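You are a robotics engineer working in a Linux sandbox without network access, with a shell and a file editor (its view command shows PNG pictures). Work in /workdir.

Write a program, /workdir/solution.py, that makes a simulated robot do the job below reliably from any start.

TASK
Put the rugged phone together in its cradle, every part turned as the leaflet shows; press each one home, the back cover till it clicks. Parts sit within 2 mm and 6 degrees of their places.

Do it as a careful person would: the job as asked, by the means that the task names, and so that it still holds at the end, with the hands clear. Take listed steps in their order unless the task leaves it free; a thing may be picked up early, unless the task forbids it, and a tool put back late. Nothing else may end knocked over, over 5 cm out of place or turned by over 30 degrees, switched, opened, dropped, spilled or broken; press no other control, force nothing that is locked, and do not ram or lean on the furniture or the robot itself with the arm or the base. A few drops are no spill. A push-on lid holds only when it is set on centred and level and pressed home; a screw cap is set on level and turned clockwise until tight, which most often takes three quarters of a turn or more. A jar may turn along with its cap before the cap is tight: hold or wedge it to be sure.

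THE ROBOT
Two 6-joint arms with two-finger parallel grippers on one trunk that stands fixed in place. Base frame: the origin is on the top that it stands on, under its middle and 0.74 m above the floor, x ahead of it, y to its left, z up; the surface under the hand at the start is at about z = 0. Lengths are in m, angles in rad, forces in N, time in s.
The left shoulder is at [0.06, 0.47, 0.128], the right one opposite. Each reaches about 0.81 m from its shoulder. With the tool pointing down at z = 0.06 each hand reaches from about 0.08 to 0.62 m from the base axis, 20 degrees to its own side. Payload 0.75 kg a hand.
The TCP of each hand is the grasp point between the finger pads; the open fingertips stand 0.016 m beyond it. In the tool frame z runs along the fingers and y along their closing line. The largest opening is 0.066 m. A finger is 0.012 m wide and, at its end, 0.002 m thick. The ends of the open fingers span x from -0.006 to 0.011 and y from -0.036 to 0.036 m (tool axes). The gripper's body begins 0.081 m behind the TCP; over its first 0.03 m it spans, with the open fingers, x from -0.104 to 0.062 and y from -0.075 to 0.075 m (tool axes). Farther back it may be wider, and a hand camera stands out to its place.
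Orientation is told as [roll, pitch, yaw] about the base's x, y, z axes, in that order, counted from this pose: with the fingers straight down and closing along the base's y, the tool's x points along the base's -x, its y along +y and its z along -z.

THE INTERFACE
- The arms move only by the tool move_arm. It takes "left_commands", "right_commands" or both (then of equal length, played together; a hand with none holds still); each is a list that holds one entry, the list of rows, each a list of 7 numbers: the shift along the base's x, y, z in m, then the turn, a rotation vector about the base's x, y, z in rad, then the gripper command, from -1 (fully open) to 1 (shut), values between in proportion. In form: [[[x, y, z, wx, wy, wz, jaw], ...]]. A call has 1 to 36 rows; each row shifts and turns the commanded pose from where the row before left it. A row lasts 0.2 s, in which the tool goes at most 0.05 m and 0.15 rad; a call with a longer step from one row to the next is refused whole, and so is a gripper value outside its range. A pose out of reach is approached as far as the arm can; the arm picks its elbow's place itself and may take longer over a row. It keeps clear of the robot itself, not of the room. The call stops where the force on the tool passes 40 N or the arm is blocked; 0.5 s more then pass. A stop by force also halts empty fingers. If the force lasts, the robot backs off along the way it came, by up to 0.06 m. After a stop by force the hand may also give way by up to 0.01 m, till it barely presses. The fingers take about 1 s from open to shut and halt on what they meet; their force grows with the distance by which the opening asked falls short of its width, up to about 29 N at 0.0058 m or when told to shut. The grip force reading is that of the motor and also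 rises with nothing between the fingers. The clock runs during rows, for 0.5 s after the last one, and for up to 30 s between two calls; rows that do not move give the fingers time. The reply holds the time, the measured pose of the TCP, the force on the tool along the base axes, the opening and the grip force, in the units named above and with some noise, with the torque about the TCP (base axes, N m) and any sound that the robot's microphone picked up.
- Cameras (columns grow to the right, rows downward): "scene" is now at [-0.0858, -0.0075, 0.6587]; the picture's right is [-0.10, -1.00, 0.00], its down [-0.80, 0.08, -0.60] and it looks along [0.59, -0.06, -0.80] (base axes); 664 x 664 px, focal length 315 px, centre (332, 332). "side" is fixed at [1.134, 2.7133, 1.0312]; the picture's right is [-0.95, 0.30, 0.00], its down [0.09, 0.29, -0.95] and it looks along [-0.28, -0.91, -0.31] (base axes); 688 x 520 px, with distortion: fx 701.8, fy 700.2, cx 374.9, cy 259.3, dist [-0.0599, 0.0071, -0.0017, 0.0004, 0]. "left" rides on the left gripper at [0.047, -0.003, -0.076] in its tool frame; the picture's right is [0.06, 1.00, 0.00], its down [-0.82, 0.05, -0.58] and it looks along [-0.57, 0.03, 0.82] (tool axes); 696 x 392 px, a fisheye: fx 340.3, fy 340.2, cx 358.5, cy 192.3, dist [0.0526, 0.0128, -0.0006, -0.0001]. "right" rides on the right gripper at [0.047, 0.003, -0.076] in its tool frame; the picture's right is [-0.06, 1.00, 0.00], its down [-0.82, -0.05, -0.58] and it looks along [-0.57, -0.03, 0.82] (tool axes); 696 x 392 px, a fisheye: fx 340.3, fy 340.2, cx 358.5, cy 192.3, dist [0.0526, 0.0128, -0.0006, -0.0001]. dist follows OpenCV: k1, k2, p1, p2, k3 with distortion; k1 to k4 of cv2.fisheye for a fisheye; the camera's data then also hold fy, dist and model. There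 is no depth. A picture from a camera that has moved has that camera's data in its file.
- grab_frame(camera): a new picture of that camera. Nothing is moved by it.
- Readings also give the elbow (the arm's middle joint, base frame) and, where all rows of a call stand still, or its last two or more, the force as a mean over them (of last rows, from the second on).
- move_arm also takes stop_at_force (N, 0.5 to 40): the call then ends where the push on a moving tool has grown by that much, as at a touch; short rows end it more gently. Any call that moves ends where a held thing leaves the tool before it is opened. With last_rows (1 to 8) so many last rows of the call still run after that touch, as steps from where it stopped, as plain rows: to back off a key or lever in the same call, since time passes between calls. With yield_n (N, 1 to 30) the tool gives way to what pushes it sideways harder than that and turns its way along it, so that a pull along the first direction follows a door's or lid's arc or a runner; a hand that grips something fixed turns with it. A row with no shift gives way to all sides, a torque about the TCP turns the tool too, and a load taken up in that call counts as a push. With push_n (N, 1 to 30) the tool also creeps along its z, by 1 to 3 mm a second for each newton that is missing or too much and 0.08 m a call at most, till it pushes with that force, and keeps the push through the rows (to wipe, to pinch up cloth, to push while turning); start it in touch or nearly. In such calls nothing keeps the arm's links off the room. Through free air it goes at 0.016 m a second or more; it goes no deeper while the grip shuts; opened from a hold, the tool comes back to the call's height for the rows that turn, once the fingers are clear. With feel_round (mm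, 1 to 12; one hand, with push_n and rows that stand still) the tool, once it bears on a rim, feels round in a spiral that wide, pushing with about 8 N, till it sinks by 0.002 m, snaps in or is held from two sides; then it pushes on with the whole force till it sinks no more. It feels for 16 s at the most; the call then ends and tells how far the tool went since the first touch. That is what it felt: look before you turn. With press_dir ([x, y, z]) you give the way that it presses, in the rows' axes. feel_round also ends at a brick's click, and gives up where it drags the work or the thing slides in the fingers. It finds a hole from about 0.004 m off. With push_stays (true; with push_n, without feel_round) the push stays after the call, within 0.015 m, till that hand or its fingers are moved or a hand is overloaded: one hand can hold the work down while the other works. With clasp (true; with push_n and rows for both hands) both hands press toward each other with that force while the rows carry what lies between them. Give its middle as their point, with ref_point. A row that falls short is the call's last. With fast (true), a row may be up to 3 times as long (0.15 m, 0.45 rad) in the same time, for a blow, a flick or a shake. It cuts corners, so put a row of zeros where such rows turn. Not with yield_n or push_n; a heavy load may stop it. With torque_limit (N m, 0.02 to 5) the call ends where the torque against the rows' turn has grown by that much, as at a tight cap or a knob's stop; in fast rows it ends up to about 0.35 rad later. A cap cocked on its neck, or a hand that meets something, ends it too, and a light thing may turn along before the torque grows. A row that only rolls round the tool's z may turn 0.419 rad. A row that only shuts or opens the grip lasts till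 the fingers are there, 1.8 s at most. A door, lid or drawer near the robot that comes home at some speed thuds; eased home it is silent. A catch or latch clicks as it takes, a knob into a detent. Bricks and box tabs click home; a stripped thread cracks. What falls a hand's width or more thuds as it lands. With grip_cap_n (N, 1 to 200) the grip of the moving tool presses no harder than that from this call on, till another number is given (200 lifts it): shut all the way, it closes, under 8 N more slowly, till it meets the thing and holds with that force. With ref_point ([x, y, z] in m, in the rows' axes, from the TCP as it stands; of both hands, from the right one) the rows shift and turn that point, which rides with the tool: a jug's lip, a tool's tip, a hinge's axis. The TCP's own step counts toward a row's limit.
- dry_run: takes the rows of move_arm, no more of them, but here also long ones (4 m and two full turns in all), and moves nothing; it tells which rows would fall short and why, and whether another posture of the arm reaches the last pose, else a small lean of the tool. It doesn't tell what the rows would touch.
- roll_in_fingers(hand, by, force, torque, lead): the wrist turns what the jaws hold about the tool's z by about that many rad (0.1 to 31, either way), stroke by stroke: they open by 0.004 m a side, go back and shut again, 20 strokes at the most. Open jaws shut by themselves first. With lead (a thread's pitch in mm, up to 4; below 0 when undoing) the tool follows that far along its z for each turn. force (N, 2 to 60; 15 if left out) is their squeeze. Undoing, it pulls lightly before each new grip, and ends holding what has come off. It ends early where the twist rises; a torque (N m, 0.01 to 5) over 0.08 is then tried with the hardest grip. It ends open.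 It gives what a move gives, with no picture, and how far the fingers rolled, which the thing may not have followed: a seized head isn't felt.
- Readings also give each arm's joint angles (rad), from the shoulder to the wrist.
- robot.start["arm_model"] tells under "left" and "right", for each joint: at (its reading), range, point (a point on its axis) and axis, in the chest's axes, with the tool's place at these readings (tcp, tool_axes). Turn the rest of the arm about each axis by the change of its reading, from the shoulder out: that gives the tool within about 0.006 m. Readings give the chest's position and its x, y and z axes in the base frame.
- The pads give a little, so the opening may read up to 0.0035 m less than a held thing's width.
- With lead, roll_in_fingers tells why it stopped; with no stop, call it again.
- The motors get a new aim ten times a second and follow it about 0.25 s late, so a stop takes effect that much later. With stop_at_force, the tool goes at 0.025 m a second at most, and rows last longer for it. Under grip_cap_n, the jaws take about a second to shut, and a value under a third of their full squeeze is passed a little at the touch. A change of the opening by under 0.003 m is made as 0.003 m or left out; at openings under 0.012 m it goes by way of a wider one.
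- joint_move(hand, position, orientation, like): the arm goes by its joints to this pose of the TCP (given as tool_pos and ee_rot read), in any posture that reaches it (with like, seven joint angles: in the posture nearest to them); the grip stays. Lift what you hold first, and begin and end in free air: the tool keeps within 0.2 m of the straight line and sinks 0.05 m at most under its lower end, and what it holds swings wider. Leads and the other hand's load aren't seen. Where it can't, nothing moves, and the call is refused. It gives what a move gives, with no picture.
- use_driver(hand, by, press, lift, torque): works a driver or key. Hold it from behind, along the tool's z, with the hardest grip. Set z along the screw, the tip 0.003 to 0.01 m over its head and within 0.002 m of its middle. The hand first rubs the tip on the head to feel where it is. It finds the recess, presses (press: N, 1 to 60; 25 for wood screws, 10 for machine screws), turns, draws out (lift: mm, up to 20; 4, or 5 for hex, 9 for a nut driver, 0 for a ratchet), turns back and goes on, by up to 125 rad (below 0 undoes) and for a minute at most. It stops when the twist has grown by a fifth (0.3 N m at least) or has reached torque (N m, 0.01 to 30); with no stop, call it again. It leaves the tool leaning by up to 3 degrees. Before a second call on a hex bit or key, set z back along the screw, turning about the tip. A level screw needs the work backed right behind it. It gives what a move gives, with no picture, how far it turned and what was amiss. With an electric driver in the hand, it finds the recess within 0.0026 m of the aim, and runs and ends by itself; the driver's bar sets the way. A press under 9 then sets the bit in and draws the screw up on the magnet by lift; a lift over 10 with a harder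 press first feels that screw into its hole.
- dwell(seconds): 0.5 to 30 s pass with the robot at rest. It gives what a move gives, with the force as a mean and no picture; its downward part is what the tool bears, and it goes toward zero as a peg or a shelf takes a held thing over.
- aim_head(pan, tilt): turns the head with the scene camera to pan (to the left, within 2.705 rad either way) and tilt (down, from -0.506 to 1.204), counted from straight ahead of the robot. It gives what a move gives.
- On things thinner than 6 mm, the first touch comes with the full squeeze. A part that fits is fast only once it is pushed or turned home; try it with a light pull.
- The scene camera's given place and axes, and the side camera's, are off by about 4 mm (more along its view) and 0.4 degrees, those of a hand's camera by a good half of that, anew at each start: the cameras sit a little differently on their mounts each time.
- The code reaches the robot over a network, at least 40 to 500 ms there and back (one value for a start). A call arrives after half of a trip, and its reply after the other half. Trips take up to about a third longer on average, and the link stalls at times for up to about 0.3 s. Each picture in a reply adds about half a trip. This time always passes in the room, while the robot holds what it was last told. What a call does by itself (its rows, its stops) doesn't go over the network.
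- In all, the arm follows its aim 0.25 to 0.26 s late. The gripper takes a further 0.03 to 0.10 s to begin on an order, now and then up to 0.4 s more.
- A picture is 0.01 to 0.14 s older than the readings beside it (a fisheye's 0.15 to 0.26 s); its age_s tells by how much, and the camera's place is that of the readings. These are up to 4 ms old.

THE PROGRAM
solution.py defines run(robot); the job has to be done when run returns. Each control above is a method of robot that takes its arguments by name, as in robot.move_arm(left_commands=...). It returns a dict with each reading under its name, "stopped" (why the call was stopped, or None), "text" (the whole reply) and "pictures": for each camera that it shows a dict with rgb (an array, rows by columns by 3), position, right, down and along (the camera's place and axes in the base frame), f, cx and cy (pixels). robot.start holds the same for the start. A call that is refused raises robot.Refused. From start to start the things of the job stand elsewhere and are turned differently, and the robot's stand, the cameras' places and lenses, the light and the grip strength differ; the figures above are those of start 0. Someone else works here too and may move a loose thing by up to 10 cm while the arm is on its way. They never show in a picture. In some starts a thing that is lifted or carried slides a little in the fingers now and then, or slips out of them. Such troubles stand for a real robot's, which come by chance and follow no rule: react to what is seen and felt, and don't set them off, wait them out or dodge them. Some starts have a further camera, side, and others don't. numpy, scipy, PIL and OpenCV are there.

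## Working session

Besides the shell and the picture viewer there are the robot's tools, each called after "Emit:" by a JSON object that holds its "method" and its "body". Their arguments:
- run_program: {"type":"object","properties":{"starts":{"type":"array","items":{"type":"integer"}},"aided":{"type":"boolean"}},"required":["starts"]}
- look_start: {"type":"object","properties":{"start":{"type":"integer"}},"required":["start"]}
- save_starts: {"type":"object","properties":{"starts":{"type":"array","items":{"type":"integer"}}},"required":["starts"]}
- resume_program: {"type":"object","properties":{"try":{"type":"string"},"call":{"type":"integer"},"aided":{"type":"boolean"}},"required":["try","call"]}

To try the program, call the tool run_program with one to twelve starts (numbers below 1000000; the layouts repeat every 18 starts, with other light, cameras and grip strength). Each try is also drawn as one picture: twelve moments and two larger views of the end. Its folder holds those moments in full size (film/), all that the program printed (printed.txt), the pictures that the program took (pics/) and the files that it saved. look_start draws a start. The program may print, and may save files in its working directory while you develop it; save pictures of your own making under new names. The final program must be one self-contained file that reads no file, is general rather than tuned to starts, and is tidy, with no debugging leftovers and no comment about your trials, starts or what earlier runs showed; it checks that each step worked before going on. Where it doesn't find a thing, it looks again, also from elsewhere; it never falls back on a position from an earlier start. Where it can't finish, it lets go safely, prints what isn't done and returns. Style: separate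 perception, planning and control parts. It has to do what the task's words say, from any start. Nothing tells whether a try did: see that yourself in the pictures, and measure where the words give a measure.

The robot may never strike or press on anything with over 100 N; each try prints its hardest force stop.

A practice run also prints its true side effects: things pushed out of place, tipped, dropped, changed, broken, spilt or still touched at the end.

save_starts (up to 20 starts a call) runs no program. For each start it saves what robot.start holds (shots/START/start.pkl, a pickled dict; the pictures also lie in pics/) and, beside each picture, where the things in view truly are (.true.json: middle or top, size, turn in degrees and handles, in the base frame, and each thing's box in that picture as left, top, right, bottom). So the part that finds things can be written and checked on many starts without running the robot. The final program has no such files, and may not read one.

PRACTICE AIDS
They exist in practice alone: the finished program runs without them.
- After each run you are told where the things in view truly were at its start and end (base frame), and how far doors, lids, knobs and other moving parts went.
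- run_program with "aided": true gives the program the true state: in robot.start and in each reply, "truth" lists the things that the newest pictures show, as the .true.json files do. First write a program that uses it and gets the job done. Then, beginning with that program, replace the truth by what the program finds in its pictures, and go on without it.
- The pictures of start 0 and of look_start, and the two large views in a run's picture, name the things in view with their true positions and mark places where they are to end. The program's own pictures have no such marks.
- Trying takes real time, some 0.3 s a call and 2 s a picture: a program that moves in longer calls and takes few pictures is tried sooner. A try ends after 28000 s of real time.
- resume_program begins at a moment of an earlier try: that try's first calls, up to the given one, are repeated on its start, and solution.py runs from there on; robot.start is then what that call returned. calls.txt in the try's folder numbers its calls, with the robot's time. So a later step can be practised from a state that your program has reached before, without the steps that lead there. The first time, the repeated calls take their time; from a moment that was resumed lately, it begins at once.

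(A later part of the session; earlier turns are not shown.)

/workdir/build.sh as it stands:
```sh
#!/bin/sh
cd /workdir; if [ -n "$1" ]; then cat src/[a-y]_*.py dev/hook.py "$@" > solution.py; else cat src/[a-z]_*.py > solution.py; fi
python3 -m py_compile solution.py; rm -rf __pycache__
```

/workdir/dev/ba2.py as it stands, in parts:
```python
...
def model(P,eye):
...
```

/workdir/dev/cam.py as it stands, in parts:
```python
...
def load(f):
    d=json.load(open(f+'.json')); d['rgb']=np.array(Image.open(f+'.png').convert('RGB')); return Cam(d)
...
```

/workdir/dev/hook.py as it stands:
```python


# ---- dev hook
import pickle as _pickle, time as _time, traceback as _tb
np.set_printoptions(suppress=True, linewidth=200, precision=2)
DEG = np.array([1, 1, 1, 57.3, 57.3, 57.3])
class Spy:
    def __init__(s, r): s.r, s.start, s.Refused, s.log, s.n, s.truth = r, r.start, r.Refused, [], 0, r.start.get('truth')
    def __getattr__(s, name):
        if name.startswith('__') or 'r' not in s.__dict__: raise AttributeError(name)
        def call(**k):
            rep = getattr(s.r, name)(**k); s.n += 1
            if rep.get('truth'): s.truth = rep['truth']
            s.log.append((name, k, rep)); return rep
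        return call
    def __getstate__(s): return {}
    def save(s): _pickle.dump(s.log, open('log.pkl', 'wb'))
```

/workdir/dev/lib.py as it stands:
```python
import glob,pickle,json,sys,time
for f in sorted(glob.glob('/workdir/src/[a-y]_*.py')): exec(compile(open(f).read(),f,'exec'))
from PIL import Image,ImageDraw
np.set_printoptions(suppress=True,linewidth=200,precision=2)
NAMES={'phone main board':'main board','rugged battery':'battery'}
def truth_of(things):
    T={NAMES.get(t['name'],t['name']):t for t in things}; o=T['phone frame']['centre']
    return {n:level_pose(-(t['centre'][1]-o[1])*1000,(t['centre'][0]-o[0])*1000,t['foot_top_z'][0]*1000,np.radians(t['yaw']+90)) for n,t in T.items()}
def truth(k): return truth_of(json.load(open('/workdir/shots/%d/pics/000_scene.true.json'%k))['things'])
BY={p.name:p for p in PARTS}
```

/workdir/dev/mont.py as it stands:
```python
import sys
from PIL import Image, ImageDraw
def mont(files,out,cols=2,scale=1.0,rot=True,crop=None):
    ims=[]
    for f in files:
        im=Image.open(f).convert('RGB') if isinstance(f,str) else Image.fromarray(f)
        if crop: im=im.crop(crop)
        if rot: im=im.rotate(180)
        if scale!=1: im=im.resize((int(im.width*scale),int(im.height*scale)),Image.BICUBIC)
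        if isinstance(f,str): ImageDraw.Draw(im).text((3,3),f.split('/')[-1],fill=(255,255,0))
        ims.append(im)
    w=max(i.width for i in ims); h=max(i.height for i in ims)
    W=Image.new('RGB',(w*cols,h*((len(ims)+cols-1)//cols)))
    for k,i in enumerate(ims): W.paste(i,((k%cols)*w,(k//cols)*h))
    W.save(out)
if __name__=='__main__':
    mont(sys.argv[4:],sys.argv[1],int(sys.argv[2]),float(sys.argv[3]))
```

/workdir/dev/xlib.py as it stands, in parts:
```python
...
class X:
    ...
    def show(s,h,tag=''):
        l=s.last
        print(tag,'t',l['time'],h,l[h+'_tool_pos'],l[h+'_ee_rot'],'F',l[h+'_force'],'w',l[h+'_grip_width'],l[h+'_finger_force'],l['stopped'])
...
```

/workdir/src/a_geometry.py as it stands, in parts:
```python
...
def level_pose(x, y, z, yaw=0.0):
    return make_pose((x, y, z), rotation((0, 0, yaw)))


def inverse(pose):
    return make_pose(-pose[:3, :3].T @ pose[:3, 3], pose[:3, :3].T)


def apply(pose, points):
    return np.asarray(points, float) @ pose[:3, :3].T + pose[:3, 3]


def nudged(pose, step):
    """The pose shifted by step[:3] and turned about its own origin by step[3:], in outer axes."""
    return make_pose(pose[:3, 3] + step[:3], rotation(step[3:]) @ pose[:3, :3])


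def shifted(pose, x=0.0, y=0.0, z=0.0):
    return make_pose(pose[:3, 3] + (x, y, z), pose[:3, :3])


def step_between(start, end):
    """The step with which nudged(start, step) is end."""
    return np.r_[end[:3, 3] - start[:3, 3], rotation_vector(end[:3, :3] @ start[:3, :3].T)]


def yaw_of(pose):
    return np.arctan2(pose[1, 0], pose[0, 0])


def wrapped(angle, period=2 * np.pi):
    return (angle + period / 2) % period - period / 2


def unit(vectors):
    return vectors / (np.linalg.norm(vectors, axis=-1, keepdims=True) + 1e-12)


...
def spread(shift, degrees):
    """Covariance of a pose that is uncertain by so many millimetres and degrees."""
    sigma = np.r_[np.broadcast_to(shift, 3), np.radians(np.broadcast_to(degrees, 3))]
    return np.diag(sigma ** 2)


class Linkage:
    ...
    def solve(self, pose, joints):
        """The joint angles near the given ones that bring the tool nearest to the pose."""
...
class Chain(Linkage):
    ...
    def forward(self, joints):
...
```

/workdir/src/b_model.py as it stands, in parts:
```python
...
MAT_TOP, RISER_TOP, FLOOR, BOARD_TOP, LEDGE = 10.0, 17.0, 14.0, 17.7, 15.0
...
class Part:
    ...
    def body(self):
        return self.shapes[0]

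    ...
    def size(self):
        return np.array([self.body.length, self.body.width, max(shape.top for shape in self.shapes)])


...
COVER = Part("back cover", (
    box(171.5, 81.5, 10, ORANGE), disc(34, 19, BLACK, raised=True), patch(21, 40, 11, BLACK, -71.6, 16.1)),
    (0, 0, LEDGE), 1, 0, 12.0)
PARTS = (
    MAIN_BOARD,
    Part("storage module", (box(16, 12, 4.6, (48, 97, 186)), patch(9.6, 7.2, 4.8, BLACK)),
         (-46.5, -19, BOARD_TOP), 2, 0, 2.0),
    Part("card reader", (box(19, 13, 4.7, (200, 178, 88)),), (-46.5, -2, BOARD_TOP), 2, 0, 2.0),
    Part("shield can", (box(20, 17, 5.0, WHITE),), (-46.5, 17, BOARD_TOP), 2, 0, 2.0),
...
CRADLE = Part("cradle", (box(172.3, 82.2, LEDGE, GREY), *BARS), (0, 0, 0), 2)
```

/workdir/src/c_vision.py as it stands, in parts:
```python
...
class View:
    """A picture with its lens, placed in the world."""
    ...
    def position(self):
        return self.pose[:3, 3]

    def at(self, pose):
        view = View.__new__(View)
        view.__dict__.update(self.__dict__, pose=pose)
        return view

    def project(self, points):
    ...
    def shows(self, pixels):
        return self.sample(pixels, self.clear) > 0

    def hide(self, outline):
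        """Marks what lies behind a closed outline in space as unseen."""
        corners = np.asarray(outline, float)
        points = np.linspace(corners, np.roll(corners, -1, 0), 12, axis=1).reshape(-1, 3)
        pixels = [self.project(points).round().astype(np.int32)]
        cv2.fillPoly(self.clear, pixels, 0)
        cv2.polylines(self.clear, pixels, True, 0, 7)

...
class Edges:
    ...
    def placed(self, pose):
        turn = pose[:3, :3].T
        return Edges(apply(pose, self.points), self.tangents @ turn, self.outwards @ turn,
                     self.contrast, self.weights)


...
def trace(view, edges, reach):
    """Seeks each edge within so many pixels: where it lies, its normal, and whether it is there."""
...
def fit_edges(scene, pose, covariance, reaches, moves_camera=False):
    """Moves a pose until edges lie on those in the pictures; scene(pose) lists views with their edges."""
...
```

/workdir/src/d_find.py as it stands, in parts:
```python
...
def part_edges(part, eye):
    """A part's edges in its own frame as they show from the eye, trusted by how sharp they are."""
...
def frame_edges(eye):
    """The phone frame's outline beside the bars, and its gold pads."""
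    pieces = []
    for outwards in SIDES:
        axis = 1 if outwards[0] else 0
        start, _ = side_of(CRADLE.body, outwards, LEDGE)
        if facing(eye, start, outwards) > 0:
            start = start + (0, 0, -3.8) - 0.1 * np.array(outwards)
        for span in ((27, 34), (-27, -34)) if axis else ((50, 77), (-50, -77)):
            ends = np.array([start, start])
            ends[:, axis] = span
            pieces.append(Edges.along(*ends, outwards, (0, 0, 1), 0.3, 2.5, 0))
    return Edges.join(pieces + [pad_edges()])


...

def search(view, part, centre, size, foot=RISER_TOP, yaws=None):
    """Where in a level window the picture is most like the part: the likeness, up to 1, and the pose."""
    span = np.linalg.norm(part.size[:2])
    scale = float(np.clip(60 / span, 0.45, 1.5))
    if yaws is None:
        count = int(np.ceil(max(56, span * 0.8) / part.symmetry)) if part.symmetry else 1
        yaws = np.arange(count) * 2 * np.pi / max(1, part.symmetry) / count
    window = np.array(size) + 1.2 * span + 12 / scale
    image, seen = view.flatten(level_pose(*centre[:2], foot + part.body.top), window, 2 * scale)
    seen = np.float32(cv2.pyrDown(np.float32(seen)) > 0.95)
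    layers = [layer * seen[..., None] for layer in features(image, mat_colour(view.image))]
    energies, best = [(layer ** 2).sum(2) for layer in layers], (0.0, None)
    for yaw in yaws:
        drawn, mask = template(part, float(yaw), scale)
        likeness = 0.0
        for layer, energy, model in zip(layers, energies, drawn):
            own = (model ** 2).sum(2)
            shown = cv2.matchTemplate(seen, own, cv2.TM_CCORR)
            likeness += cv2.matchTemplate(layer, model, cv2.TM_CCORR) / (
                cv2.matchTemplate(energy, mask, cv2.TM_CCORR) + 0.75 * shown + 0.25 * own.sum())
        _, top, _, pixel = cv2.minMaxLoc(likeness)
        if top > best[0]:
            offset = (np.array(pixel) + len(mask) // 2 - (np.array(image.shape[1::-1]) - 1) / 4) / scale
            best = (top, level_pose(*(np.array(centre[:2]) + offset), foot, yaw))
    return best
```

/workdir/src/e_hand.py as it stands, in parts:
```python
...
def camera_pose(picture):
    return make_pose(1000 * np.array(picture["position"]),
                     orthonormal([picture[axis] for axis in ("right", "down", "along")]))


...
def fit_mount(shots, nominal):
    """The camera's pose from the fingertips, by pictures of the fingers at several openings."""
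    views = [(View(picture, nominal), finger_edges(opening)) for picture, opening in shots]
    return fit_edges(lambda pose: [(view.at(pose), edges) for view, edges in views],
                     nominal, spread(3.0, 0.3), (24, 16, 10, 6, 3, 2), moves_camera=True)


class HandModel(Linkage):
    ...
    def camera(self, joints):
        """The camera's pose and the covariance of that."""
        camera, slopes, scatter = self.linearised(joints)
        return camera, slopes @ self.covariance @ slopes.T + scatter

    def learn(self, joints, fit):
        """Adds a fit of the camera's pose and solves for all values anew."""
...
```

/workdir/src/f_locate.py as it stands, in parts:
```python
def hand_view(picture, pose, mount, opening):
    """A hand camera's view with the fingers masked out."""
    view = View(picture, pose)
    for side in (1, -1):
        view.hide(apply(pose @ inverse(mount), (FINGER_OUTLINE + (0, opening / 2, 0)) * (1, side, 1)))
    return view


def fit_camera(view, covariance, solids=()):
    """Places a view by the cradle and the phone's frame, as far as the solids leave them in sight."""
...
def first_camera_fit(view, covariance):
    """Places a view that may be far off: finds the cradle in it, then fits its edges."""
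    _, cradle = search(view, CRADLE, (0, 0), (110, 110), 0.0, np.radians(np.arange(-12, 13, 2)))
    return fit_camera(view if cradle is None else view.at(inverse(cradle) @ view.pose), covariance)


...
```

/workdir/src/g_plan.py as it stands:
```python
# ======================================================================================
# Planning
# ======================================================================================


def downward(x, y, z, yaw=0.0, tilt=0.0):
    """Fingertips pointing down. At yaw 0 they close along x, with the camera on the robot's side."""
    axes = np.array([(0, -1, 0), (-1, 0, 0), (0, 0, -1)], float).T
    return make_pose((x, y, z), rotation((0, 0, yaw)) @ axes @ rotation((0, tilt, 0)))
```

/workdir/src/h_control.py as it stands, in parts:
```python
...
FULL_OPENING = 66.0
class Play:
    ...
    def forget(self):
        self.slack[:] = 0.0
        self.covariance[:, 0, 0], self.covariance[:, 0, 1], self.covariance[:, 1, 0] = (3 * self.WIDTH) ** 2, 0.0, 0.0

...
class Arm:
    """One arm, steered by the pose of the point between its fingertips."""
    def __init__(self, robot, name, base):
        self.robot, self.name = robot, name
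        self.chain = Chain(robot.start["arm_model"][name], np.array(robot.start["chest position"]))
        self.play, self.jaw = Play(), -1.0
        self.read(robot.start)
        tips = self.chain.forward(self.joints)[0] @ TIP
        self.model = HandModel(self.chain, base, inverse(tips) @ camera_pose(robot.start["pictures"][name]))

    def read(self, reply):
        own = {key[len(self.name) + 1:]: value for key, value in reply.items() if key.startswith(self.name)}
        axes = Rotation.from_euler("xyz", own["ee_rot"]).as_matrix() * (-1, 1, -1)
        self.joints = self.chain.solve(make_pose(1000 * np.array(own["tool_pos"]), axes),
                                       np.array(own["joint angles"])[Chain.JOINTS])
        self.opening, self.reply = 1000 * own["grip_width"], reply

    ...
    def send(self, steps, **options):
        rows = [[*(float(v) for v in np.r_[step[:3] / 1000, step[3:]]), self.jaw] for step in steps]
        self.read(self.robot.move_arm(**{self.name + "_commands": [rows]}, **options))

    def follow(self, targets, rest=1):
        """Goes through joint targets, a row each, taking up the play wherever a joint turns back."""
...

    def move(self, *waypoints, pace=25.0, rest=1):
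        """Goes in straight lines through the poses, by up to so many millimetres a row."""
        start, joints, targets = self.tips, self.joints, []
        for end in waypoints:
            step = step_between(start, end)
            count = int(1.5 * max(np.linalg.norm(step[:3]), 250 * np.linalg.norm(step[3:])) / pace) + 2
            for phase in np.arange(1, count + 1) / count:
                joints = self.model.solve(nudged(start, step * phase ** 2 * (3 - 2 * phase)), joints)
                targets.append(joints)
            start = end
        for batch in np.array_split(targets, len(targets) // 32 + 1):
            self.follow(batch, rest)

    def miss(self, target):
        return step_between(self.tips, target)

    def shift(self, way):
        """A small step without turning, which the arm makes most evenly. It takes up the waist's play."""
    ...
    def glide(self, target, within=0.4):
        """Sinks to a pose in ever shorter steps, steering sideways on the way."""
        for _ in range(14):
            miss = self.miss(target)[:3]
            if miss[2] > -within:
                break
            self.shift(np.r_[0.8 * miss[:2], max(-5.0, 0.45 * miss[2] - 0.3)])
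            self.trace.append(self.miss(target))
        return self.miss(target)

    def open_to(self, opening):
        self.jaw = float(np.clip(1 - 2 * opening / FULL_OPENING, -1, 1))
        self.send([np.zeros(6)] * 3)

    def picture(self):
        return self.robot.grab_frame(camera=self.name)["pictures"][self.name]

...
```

View /tmp/a.png

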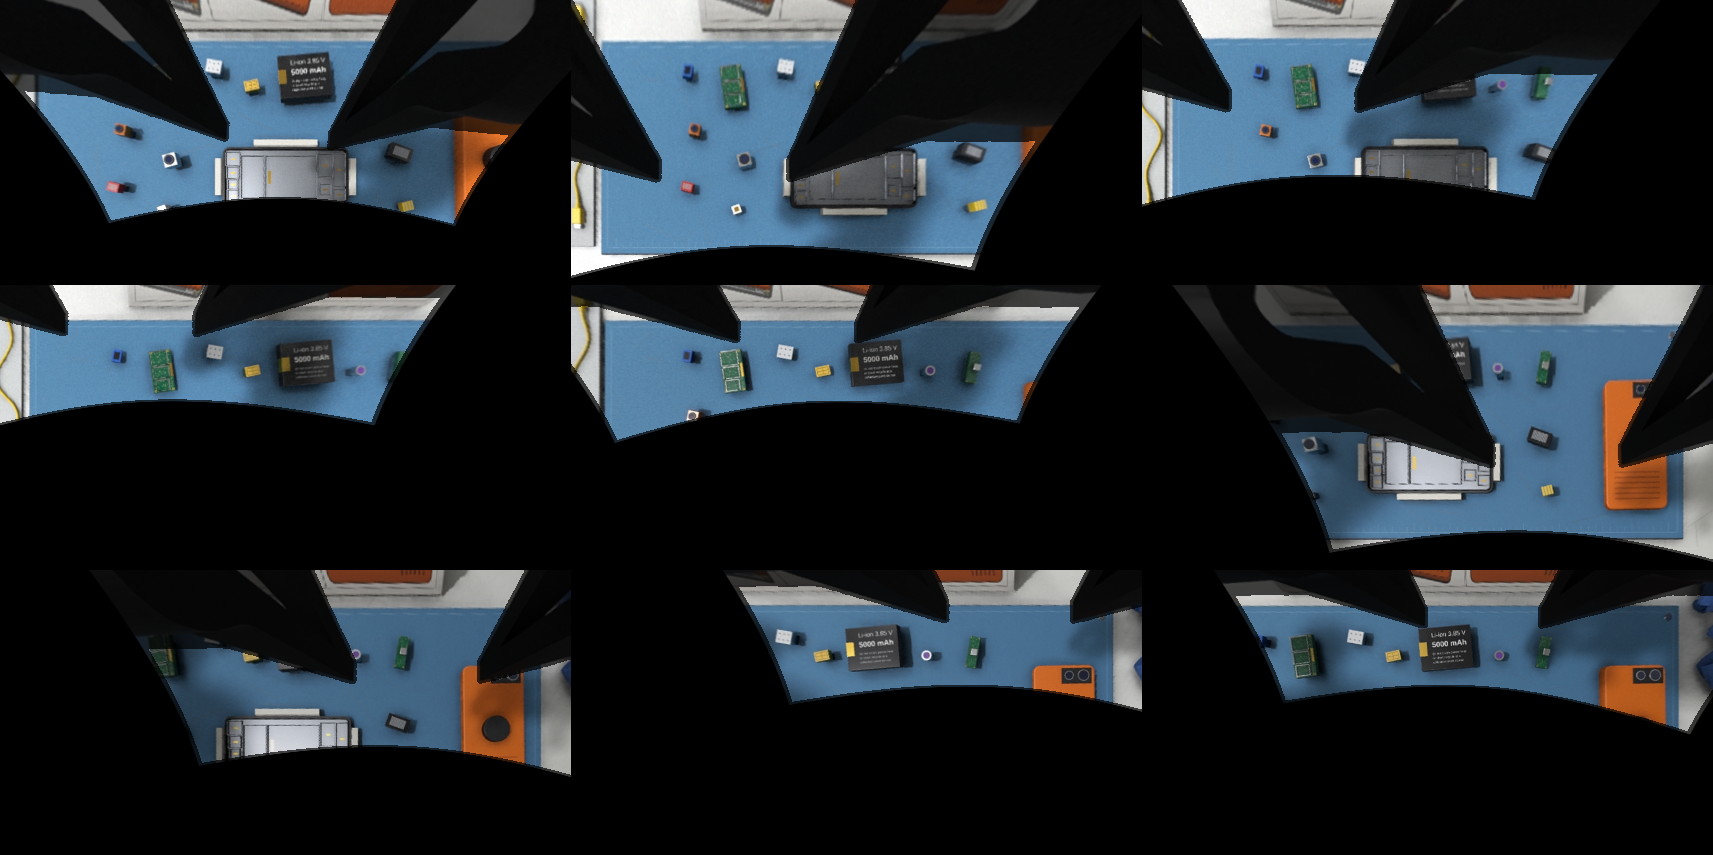

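```bash
cd /workdir && python3 - <<'E'
s=open('src/d_find.py').read()
old=s[s.index("def search("):s.index("    window = np.array(size)")]
new='''def search(view, part, centre, size, foot=RISER_TOP, yaws=None, fineness=1.0):
    """Where in a level window the picture is most like the part: the likeness, up to 1, and the pose."""
    span = np.linalg.norm(part.size[:2])
    scale = float(np.clip(60 / span, 0.45, 1.5)) * fineness
    if yaws is None:
        count = int(np.ceil(max(56, span * 0.8) * fineness ** 2 / part.symmetry)) if part.symmetry else 1
        yaws = np.arange(count) * 2 * np.pi / max(1, part.symmetry) / count
'''
open('src/d_find.py','w').write(s.replace(old,new))
E
cat >> src/f_locate.py <<'E'
def outline(part, pose, margin=0.0):
    half = part.size[:2] / 2 + margin
    return apply(pose, [(x * half[0], y * half[1], part.body.top) for x, y in ((1, 1), (-1, 1), (-1, -1), (1, -1))])


def best_match(views, part):
    """The place in all the views that is most like the part: the likeness and the pose."""
    foot = MAT_TOP if part is COVER else RISER_TOP
    best = (0.0, None)
    for view in views:
        centre = view.position + view.pose[:3, 2] * (1, 1, 0) * 0.75 * view.position[2]
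        likeness, pose = search(view, part, centre, view.position[2] * np.array([1.3, 0.85]), foot, fineness=0.6)
        if likeness > 0.4:
            best = max(best, search(view, part, pose[:3, 3], (8, 8), foot), key=lambda match: match[0])
    return best


def find_parts(views, parts, taken=()):
    """The poses of those parts that the views show. The surest match goes first and claims its place."""
    views = [view.at(view.pose) for view in views]
    for view in views:
        view.clear = view.clear.copy()
        for part, pose in taken:
            view.hide(outline(part, pose))
    matches, found = {part: best_match(views, part) for part in parts}, {}
    while matches:
        part = max(matches, key=lambda candidate: matches[candidate][0])
        likeness, pose = matches.pop(part)
        if likeness < 0.45:
            break
        found[part] = pose
        print(part.name, round(likeness, 2))
        for view in views:
            view.hide(outline(part, pose))
        for other, (_, rival) in matches.items():
            if rival is not None and np.all(abs(apply(inverse(pose), rival[:3, 3])[:2]) < part.size[:2] / 2 + 3):
                matches[other] = best_match(views, other)
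    return found


def fit_part(views, part, pose, covariance, reaches=(6, 4, 2.5, 2)):
    """Fits a part's edges in some views."""
    return fit_edges(lambda pose: [(view, part_edges(part, apply(inverse(pose), view.position)).placed(pose))
                                   for view in views], pose, covariance, reaches)


E
cd dev && cat > t4.py <<'E'
from lib import *
o=pickle.load(open('../runs/008_start0/out.pkl','rb'))
VS=[hand_view(p,T,m,66) for p,T,m in o['views']]; TR=truth(0)
t=time.time(); F=find_parts([VS[i] for i in (5,7,8,14,16,17)],PARTS); print(time.time()-t)
for p,T in F.items(): print(p.name,(T-TR[p.name])[:3,3],np.degrees(wrapped(yaw_of(T)-yaw_of(TR[p.name]),2*np.pi/(p.symmetry or 1e9))))
E
python3 t4.py
```

```text
front camera 0.9
main camera 0.9
coin motor 0.89
shield can 0.88
earpiece 0.86
card reader 0.86
back cover 0.84
earphone socket 0.84
loudspeaker 0.84
wide camera 0.84
storage module 0.81
battery 0.78
charging board 0.78
main board 0.71
35.058841943740845
front camera [ 0.03 -0.    0.  ] -0.7142857142857171
main camera [0.25 0.33 0.  ] -2.142857142857139
coin motor [ 0.17 -0.34  0.  ] 0.0
shield can [-0.17 -0.23  0.  ] -2.8571428571428683
earpiece [-0.08 -0.    0.  ] 2.142857142857139
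card reader [-0.06 -0.23  0.  ] 0.8571428571428529
back cover [-0.91  0.18  0.  ] -1.0000000000000142
earphone socket [-0.17  0.11  0.  ] -1.1428571428571372
loudspeaker [ 0.05 -0.22  0.  ] 0.7142857142857044
wide camera [ 0.14 -0.23  0.  ] -0.8571428571428402
storage module [ 0.21 -0.23  0.  ] -2.857142857142856
battery [-0.23 -0.3   0.  ] 0.1428571428571485
charging board [0.09 0.37 0.  ] 3.57142857142856
main board [ 0.21 -0.5   0.  ] -1.5714285714285827
```

```bash
cd /workdir/dev && python3 - <<'E'
from lib import *
from mont import mont
s=pickle.load(open('../shots/0/start.pkl','rb'))
a=Image.fromarray(s['pictures']['side']['rgb']); b=Image.fromarray(s['pictures']['scene']['rgb'])
W=Image.new('RGB',(1500,700)); W.paste(a.crop((250,130,530,380)).resize((784,700),Image.BICUBIC),(0,0)); W.paste(b.crop((180,150,420,330)).resize((720,540),Image.BICUBIC),(784,0)); W.save('/tmp/a.png')
E
```

```text
(no output)
```

View /tmp/a.png

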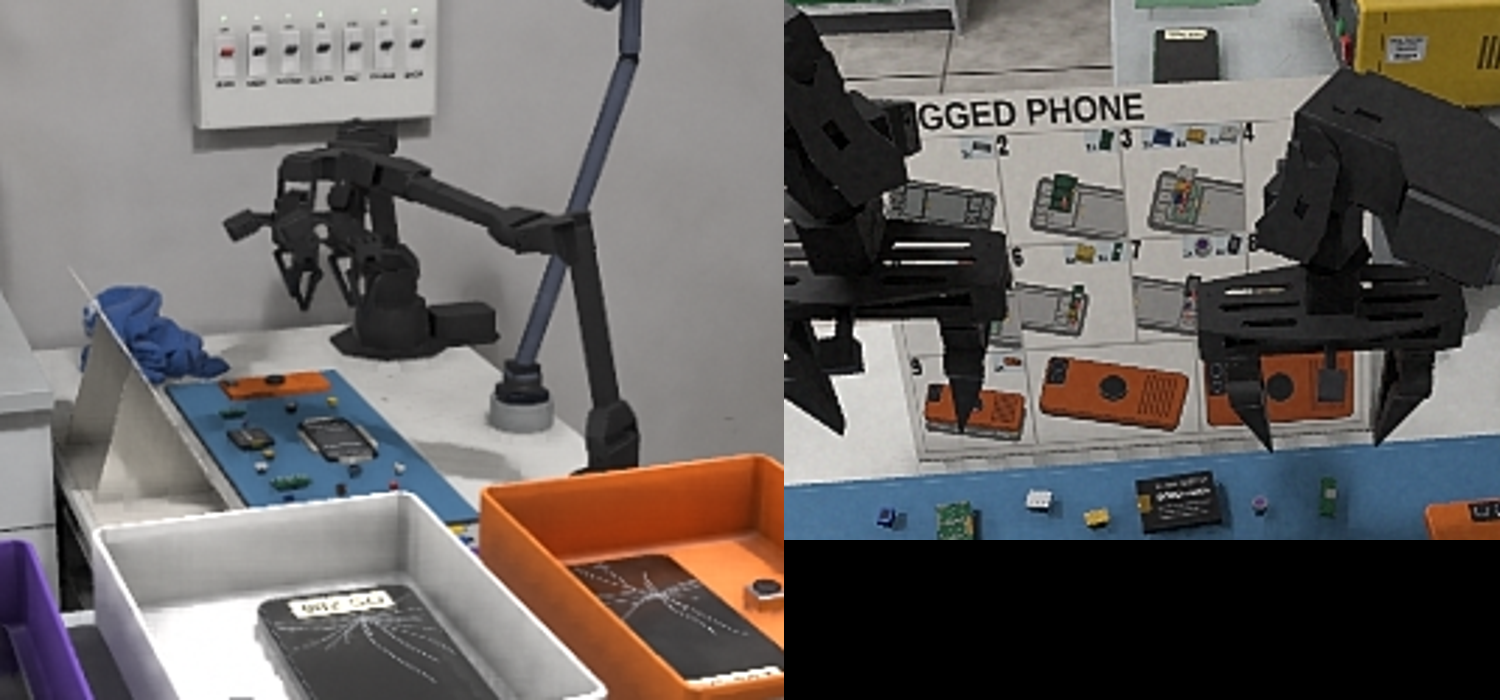

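```bash
cd /workdir && cat >> src/g_plan.py <<'E'
def posture(model, pose):
    """The joint angles for a pose of the fingertips, and how awkward they are; infinite if out of reach."""
    joints = model.solve(pose, model.chain.rest)
    joints[5] = wrapped(joints[5])
    tips, _, points = model.forward(joints)
    shoulder, elbow, wrist = points[[1, 2, 4]]
    stretch = np.linalg.norm(wrist - shoulder) / (np.linalg.norm(elbow - shoulder) + np.linalg.norm(wrist - elbow))
    margin = np.min(np.abs(joints[:, None] - model.chain.limits))
    inside = np.all((model.chain.limits[:, 0] < joints) & (joints < model.chain.limits[:, 1]))
    if not inside or margin < 0.15 or stretch > 0.985 or np.linalg.norm(step_between(tips, pose)) > 0.5:
        return joints, np.inf
    return joints, (max(0.0, stretch - 0.92) / 0.02) ** 2 + (joints[5] / 2) ** 2


def holds(part):
    """Ways to hold a part, as poses of the fingertips in its frame, each with a cost."""
    for yaw in np.pi * (np.array([0, 1]) + part.grip_axis / 2):
        for tilt in (0, 4, -4, 8, -8, 13, -13, 19, -19, 26, -26):
            height = part.grip_height + 5 * abs(np.sin(np.radians(tilt)))
            yield downward(0, 0, height, yaw, np.radians(tilt)), (tilt / 5) ** 2


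def seat_for(part, pose):
    """The part's pose in the phone that takes the least turn from where it lies."""
    period = 2 * np.pi / part.symmetry if part.symmetry else 1e-6
    return level_pose(*part.seat, yaw_of(pose) - wrapped(yaw_of(pose), period))


def plan_grasp(arms, part, pose):
    """The arm and the hold with which a part is best taken from a pose to its seat."""
    seat, best = seat_for(part, pose), (np.inf, None, None)
    for hold, cost in sorted(holds(part), key=lambda option: option[1]):
        for arm in arms:
            if cost < best[0]:
                total = cost + sum(posture(arm.model, shifted(place @ hold, z=20))[1] for place in (pose, seat))
                best = min(best, (total, arm, hold), key=lambda option: option[0])
    return best[1:]


E
python3 - <<'E'
s=open('/workdir/src/h_control.py').read()
s=s.replace("            self.trace.append(self.miss(target))\n","")
old=s[s.index("    def move(self"):s.index("    def miss(")]
new='''    def line(self, joints, step, pace):
        """Joint targets along a straight step, easing in and out, up to so many millimetres apart."""
        start, targets = self.model.forward(joints)[0], [joints]
        count = int(1.5 * max(np.linalg.norm(step[:3]), 250 * np.linalg.norm(step[3:])) / pace) + 2
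        for phase in np.arange(1, count + 1) / count:
            targets.append(self.model.solve(nudged(start, step * phase ** 2 * (3 - 2 * phase)), targets[-1]))
        return targets[1:]

    def move(self, target, pace=25.0, rest=1):
        """Goes straight to a pose, turning the long way round where the wrist would meet its limit."""
        step = self.miss(target)
        targets = self.line(self.joints, step, pace)
        if abs(targets[-1][5]) > np.pi:
            step[3:] -= 2 * np.pi * unit(step[3:])
            targets = self.line(self.joints, step, pace)
        for batch in np.array_split(targets, len(targets) // 32 + 1):
            self.follow(batch, rest)

'''
s=s.replace(old,new)
s=s.replace('''    def picture(self):''','''    def push(self, force, seconds=4.0, **options):
        """Presses straight down."""
        self.send([np.zeros(6)] * int(5 * seconds), push_n=force, **options)
        self.play.forget()

    def picture(self):''')
open('/workdir/src/h_control.py','w').write(s)
s=open('/workdir/src/g_plan.py').read()
s=s.replace('''    period = 2 * np.pi / part.symmetry if part.symmetry else 1e-6
    return level_pose(*part.seat, yaw_of(pose) - wrapped(yaw_of(pose), period))''','''    return level_pose(*part.seat, yaw_of(pose) - wrapped(yaw_of(pose), 2 * np.pi / max(1, part.symmetry)))''')
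open('/workdir/src/g_plan.py','w').write(s)
E
cat > src/j_job.py <<'E'
# ======================================================================================
# The job
# ======================================================================================

CARRY = 36.0
CALIBRATION_POSES = ((0, 0, 55, 0), (70, 20, 55, 0), (40, 0, 60, 1.4), (70, -10, 60, -1.4))
SURVEY_POSES = ((170, -60, 170), (260, 0, 170), (200, 100, 170), (70, 80, 160))


class Setback(Exception):
    """A step that did not work out and may be tried again."""


class Job:
    def __init__(self, robot):
        self.robot = robot
        picture = robot.start["pictures"]["scene"]
        _, cradle = search(View(picture, camera_pose(picture)), CRADLE, (300, 0), (400, 600), 0.0)
        base = inverse(level_pose(*cradle[:3, 3], wrapped(yaw_of(cradle) + np.pi / 2, np.pi) - np.pi / 2))
        self.arms = [Arm(robot, name, base) for name in ("left", "right")]
        self.places, self.seated = {}, {}

    def solids(self):
        return [(pose, part.size) for part, pose in {**self.places, **self.seated}.items()]

    def park(self, arm):
        arm.move(downward(arm.side * 330, 0, 180))

    def calibrate(self, arm):
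        arm.move(downward(0, -15, 130))
        shots = []
        for opening in (16, 40, FULL_OPENING):
            arm.open_to(opening)
            shots.append((arm.picture(), arm.opening))
        arm.model.mount = fit_mount(shots, arm.model.mount).pose
        pose, covariance = arm.model.camera(arm.joints)
        arm.model.learn(arm.joints, first_camera_fit(hand_view(shots[-1][0], pose, arm.model.mount, arm.opening), covariance))
        for x, y, z, yaw in CALIBRATION_POSES:
            arm.move(downward(arm.side * x, y, z, arm.side * yaw), rest=2)
            self.look(arm)

    def look(self, arm, solids=()):
        """A view from the hand. Whatever it shows of the cradle goes into the arm's calibration."""
        view, covariance = arm.look()
        fit = fit_camera(view, covariance, [*self.solids(), *solids])
        if fit.seen > 15 and fit.agreement > 0.6:
            arm.model.learn(arm.joints, fit)
        note("look", arm.name, "seen %.0f %.2f" % (fit.seen, fit.agreement), step_between(view.pose, fit.pose) * DEG)
        return view.at(arm.model.camera(arm.joints)[0])

    def survey(self, arm):
        views = []
        for x, y, z in SURVEY_POSES:
            arm.move(downward(arm.side * x, y, z), rest=2)
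            views.append(self.look(arm))
        return views

    def prepare(self):
        for arm in self.arms:
            self.park(arm)
        views = []
        for arm in self.arms:
            self.calibrate(arm)
            views += self.survey(arm)
            self.park(arm)
        self.places = find_parts(views, PARTS)

    def pick(self, part):
        pose = self.places.pop(part)
        arm, hold = plan_grasp(self.arms, part, pose)
        for other in self.arms:
            if other is not arm and other.tips[2, 3] < 150:
                self.park(other)
        width = part.size[part.grip_axis]
        arm.jaw = float(np.clip(1 - 2 * (width + 14) / FULL_OPENING, -1, 1))
        note("pick", part.name, arm.name, hold[:3, 2], hold[:3, 0])
        arm.move(shifted(pose @ hold, z=40), rest=2)
        views = [self.look(arm)]
        likeness, pose = search(views[0], part, pose[:3, 3], (20, 20), pose[2, 3])
        fit = fit_part(views, part, pose, spread((2, 2, 0.3), (0.1, 0.1, 4)))
        note("first", likeness, fit.seen, fit.agreement, fit.pose[:3, 3], np.degrees(yaw_of(fit.pose)))
        pose = fit.pose
        arm.move(shifted(pose @ hold, z=18), pace=8)
        note("glide", arm.glide(shifted(pose @ hold, z=part.size[2] - part.grip_height + 2), 1.0) * DEG)
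        views.append(self.look(arm))
        fit = fit_part(views, part, pose, spread((1, 1, 0.3), (0.1, 0.1, 2)))
        note("second", fit.seen, fit.agreement, fit.pose[:3, 3], np.degrees(yaw_of(fit.pose)))
        pose = fit.pose
        note("glide", arm.glide(pose @ hold) * DEG)
        arm.open_to(0)
        note("grip", arm.opening, width, arm.miss(pose @ hold) * DEG)
        tips = arm.tips
        held = inverse(tips) @ pose
        held[1, 3] = inverse(hold)[1, 3]
        held[:3, :3] = hold[:3, :3].T
        arm.move(shifted(tips, z=CARRY - pose[2, 3]), pace=8, rest=2)
        held = self.check_hold(arm, part, held)
        return arm, held, seat_for(part, pose)

    def check_hold(self, arm, part, held):
        view = self.look(arm, [(arm.tips @ held, part.size)]).at(arm.model.mount)
        fit = fit_part([view], part, held, spread((1.0, 0.3, 0.5), (0.5, 2.0, 0.5)))
        note("hold", fit.seen, fit.agreement, fit.pose[:3, 3], step_between(held, fit.pose) * DEG)
        overlay(view, part, fit.pose)
        return fit.pose

    def place(self, arm, part, held, seat):
        arm.move(shifted(seat @ inverse(held), z=CARRY - seat[2, 3]))
        arm.move(shifted(seat @ inverse(held), z=12), pace=8, rest=2)
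        held = self.check_hold(arm, part, held)
        target = seat @ inverse(held)
        note("glide", arm.glide(shifted(target, z=3)) * DEG)
        for _ in range(4):
            miss = arm.miss(target)
            arm.shift(np.r_[0.8 * miss[:2], -1.3])
            note("sink", arm.miss(target) * DEG, arm.reply[arm.name + "_force"])
        for force in (5, 12, 20):
            arm.push(force)
            note("push", force, arm.miss(target) * DEG, arm.reply[arm.name + "_mean force"], extra(arm.reply))
        self.check_hold(arm, part, held)
        arm.open_to(part.size[part.grip_axis] + 4)
        note("released", arm.opening, arm.miss(target) * DEG, extra(arm.reply))
        arm.move(shifted(target, z=30), pace=8, rest=2)
        view = self.look(arm, [(seat, part.size)])
        fit = fit_part([view], part, seat, spread((1.5, 1.5, 0.3), (0.2, 0.2, 3)))
        note("seated", fit.seen, fit.agreement, step_between(seat, fit.pose) * DEG, true_pose(self, part, seat))
        overlay(view, part, fit.pose)
        self.seated[part] = seat


E
python3 - <<'E'
s=open('/workdir/src/h_control.py').read()
s=s.replace("        self.robot, self.name = robot, name\n","        self.robot, self.name, self.side = robot, name, -1 if name == \"left\" else 1\n")
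open('/workdir/src/h_control.py','w').write(s)
E
cat >> dev/hook.py <<'E'
LOG = open('notes.txt', 'a'); SPY = []
def note(*a):
    print(SPY[0].n if SPY else '', *[round(float(v), 2) if isinstance(v, (float, np.floating)) else v for v in a], file=LOG, flush=True)
def extra(rep):
    return [l for l in rep['text'].split('\n') if not l.startswith(('left_', 'right_', 'time', 'chest', 'head', 'left joints', 'right joints'))], rep['stopped']
_N = {'phone main board': 'main board', 'rugged battery': 'battery'}
def true_pose(job, part, ref=None):
    T = {_N.get(t['name'], t['name']): t for t in (job.robot.truth or [])}
    if part.name not in T: return None
    t = T[part.name]; o = job.robot.origin
    P = level_pose(-(t['centre'][1] - o[1]) * 1000, (t['centre'][0] - o[0]) * 1000, t['foot_top_z'][0] * 1000, np.radians(t['yaw'] + 90))
    return (P if ref is None else (step_between(ref, P) * DEG)[[0, 1, 2, 5]], 'tilt', t['tilt'])
def overlay(view, part, pose):
    e = part_edges(part, apply(inverse(pose), view.position)).placed(pose); p = view.project(e.points); ok = view.shows(p)
    c = view.project(apply(pose, (0, 0, 4))); r = int(max(60, abs(p - c).max() * 1.3)); k = 180 / r
    im = cv2.warpAffine(view.image.astype(np.uint8), np.array([[-k, 0, 180 + k * c[0]], [0, -k, 180 + k * c[1]]]), (360, 360), flags=cv2.INTER_CUBIC)
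    for q, o in zip(180 - k * (p - c), ok): cv2.circle(im, tuple(np.round(q * 8).astype(int).tolist()), 6, (0, 255, 0) if o else (255, 0, 0), -1, cv2.LINE_AA, 3)
    n = SPY[0].n if SPY else 0; cv2.putText(im, str(n), (3, 14), 0, .5, (255, 255, 0)); cv2.imwrite('ov%04d.png' % n, im[..., ::-1])
def begin(robot):
    robot = Spy(robot); SPY.append(robot)
    robot.origin = ([t['centre'] for t in robot.truth or [] if t['name'] == 'phone frame'] or [None])[0]
    return robot
def checkpoint(job, extra=None):
    _pickle.dump((job, job.robot.n, job.robot.origin, extra), open('cp%d.pkl' % job.robot.n, 'wb')); note('CHECKPOINT')
def restore(robot, path):
    class U(_pickle.Unpickler):
        def find_class(s, m, n): return globals()[n] if n in globals() and not m.startswith(('numpy', 'scipy')) else super().find_class(m, n)
    job, n, origin, ex = U(open(path, 'rb')).load(); job.robot = robot; robot.n = n; robot.origin = origin
    for a in job.arms: a.robot = robot
    return job, ex
E
cat > dev/x5.py <<'E'
def run(robot):
    robot = begin(robot)
    try:
        job = Job(robot); job.prepare(); checkpoint(job)
        for part in PARTS[:6]:
            arm, held, seat = job.pick(part); checkpoint(job, (held, seat)); job.place(arm, part, held, seat); checkpoint(job)
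    except Exception: print(_tb.format_exc())
    robot.save()
E
sed -i '/print(part.name, round(likeness, 2))/d' src/f_locate.py; ./build.sh dev/x5.py
```

```text
(no output)
```

Emit:
{"method": "run_program", "body": {"starts": [0], "aided": true}}

```text
start 0: the program ran to its end; ended at 120 s after 52 calls; force stops 0; side effects: none; picture: runs/012_start0/film.png
truly, at the start (base frame, m): phone main board middle [0.43, 0.185, 0.02], turned -82.0 degrees; earpiece middle [0.295, 0.245, 0.021], turned -15.0 degrees; earphone socket middle [0.27, -0.14, 0.021], turned -76.0 degrees; loudspeaker middle [0.34, -0.13, 0.021], turned -20.0 degrees; coin motor middle [0.43, -0.075, 0.021], turned -90.0 degrees; rugged battery middle [0.44, -0.005, 0.021], turned -85.0 degrees; shield can middle [0.455, 0.115, 0.02], turned -100.0 degrees; card reader middle [0.43, 0.065, 0.02], turned -78.0 degrees; storage module middle [0.45, 0.245, 0.02], turned -10.0 degrees; main camera middle [0.33, 0.17, 0.022], turned -75.0 degrees; wide camera middle [0.37, 0.235, 0.022], turned -102.0 degrees; front camera middle [0.265, 0.18, 0.021], turned -70.0 degrees; charging board middle [0.435, -0.135, 0.021], turned -100.0 degrees; back cover middle [0.332, -0.258, 0.02], turned -179.0 degrees; phone frame middle [0.31, 0.02, 0.014], turned -90.0 degrees; phone work board middle [0.355, 0.02, 0.009], turned -90.0 degrees
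truly, at the end (base frame, m): phone main board middle [0.43, 0.185, 0.02], turned -82.0 degrees; earpiece middle [0.295, 0.245, 0.021], turned -15.0 degrees; earphone socket middle [0.27, -0.14, 0.021], turned -76.0 degrees; loudspeaker middle [0.34, -0.13, 0.021], turned -20.0 degrees; coin motor middle [0.43, -0.075, 0.021], turned -90.0 degrees; rugged battery middle [0.44, -0.005, 0.021], turned -85.0 degrees; shield can middle [0.455, 0.115, 0.02], turned -100.0 degrees; card reader middle [0.43, 0.065, 0.02], turned -78.0 degrees; storage module middle [0.45, 0.245, 0.02], turned -10.0 degrees; main camera middle [0.33, 0.17, 0.022], turned -75.0 degrees; wide camera middle [0.37, 0.235, 0.022], turned -102.0 degrees; front camera middle [0.265, 0.18, 0.021], turned -70.0 degrees; charging board middle [0.435, -0.135, 0.021], turned -100.0 degrees; back cover middle [0.332, -0.258, 0.02], turned -179.0 degrees; yellow small plug middle [0.256, 0.401, 0.009], turned 90.0 degrees; blue flat plug middle [0.263, 0.439, 0.009], turned 90.0 degrees
Traceback (most recent call last):
  File "solution.py", line 1060, in run
    job = Job(robot); job.prepare(); checkpoint(job)
                                     ~~~~~~~~~~^^^^^
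  File "solution.py", line 1050, in checkpoint
    _pickle.dump((job, job.robot.n, job.robot.origin, extra), open('cp%d.pkl' % job.robot.n, 'wb')); note('CHECKPOINT')
    ~~~~~~~~~~~~^^^^^^^^^^^^^^^^^^^^^^^^^^^^^^^^^^^^^^^^^^^^^^^^^^^^^^^^^^^^^^^^^^^^^^^^^^^^^^^^^^^
_pickle.PicklingError: Can't pickle <class '<run_path>.Job'>: import of module '<run_path>' failed
```

```bash
cd /workdir && python3 - <<'E'
s=open('dev/hook.py').read()
i=s.index("def checkpoint(")
s=s[:i]+'''def _register():
    import sys, types
    m = sys.modules['sol'] = types.ModuleType('sol')
    for k, v in list(globals().items()):
        if isinstance(v, type) and v.__module__ in (__name__, 'sol'): v.__module__ = 'sol'; setattr(m, k, v)
def checkpoint(job, extra=None):
    _register(); _pickle.dump((job, job.robot.n, job.robot.origin, extra), open('cp%d.pkl' % job.robot.n, 'wb')); note('CHECKPOINT')
def restore(robot, path):
    _register(); job, n, origin, ex = _pickle.load(open(path, 'rb')); job.robot = robot; robot.n = n; robot.origin = origin
    for a in job.arms: a.robot = robot
    return job, ex
'''
open('dev/hook.py','w').write(s)
E
./build.sh dev/x5.py; cat runs/012_start0/notes.txt; tail -3 runs/012_start0/calls.txt
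```

```text
11 look left seen 160 0.97 [ 0.76  0.49 -0.1  -0.12 -0.02 -0.02]
13 look left seen 137 0.99 [ 0.02  0.44  0.07 -0.04  0.03  0.01]
15 look left seen 168 1.00 [-0.13 -0.01 -0.05 -0.07 -0.11  0.13]
18 look left seen 75 0.89 [-0.83 -0.13  0.07 -0.02 -0.06 -0.01]
20 look left seen 117 0.92 [ 0.19  0.21 -0.38 -0.03  0.03 -0.02]
22 look left seen 160 0.92 [ 0.02  0.2   0.04  0.01 -0.04  0.03]
24 look left seen 0 0.00 [0. 0. 0. 0. 0. 0.]
26 look left seen 7 1.00 [-0.02  0.06  0.03  0.01 -0.01  0.01]
36 look right seen 156 0.97 [ 0.37  0.21  0.1   0.   -0.05 -0.14]
38 look right seen 127 0.98 [-0.08 -0.56 -0.04  0.    0.04 -0.01]
40 look right seen 170 0.87 [-0.36  0.14 -0.04  0.02 -0.11  0.01]
43 look right seen 77 0.95 [-0.08  0.14  0.03  0.01  0.02 -0.09]
45 look right seen 117 0.99 [-0.96 -0.45  0.33 -0.02 -0.01 -0.01]
47 look right seen 114 0.86 [-0.1  -0.38  0.29  0.01  0.09  0.03]
49 look right seen 0 1.00 [ 0.05  0.1   0.05  0.01  0.   -0.01]
51 look right seen 0 0.00 [0. 0. 0. 0. 0. 0.]
50 115.4 s move_arm
51 115.6 s grab_frame
52 120.3 s move_arm
```

Emit:
{"method": "run_program", "body": {"starts": [0], "aided": true}}

```text
start 0: the program ran to its end; ended at 485 s after 252 calls; force stops 0; side effects: rp frame is still touched; rp logic is still touched; rp main is still touched; picture: runs/013_start0/film.png
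truly, at the start (base frame, m): phone main board middle [0.43, 0.185, 0.02], turned -82.0 degrees; earpiece middle [0.295, 0.245, 0.021], turned -15.0 degrees; earphone socket middle [0.27, -0.14, 0.021], turned -76.0 degrees; loudspeaker middle [0.34, -0.13, 0.021], turned -20.0 degrees; coin motor middle [0.43, -0.075, 0.021], turned -90.0 degrees; rugged battery middle [0.44, -0.005, 0.021], turned -85.0 degrees; shield can middle [0.455, 0.115, 0.02], turned -100.0 degrees; card reader middle [0.43, 0.065, 0.02], turned -78.0 degrees; storage module middle [0.45, 0.245, 0.02], turned -10.0 degrees; main camera middle [0.33, 0.17, 0.022], turned -75.0 degrees; wide camera middle [0.37, 0.235, 0.022], turned -102.0 degrees; front camera middle [0.265, 0.18, 0.021], turned -70.0 degrees; charging board middle [0.435, -0.135, 0.021], turned -100.0 degrees; back cover middle [0.332, -0.258, 0.02], turned -179.0 degrees; phone frame middle [0.31, 0.02, 0.014], turned -90.0 degrees; phone work board middle [0.355, 0.02, 0.009], turned -90.0 degrees
truly, at the end (base frame, m): phone main board middle [0.31, 0.069, 0.025], turned -90.0 degrees; earpiece middle [0.295, 0.245, 0.021], turned -15.0 degrees; earphone socket middle [0.27, -0.14, 0.021], turned -76.0 degrees; loudspeaker middle [0.34, -0.13, 0.021], turned -20.0 degrees; coin motor middle [0.43, -0.075, 0.021], turned -90.0 degrees; rugged battery middle [0.44, -0.005, 0.021], turned -85.0 degrees; shield can middle [0.327, 0.07, 0.03], turned -102.0 degrees; card reader middle [0.308, 0.07, 0.029], turned -89.0 degrees; storage module middle [0.291, 0.07, 0.029], turned -90.0 degrees; main camera middle [0.335, 0.097, 0.028], turned -90.0 degrees; wide camera middle [0.316, 0.097, 0.028], turned -90.0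 degrees; front camera middle [0.265, 0.18, 0.021], turned -70.0 degrees; charging board middle [0.435, -0.135, 0.021], turned -100.0 degrees; back cover middle [0.332, -0.258, 0.02], turned -179.0 degrees; phone frame middle [0.31, 0.025, 0.019], turned -90.0 degrees; phone work board middle [0.355, 0.02, 0.009], turned -90.0 degrees
```

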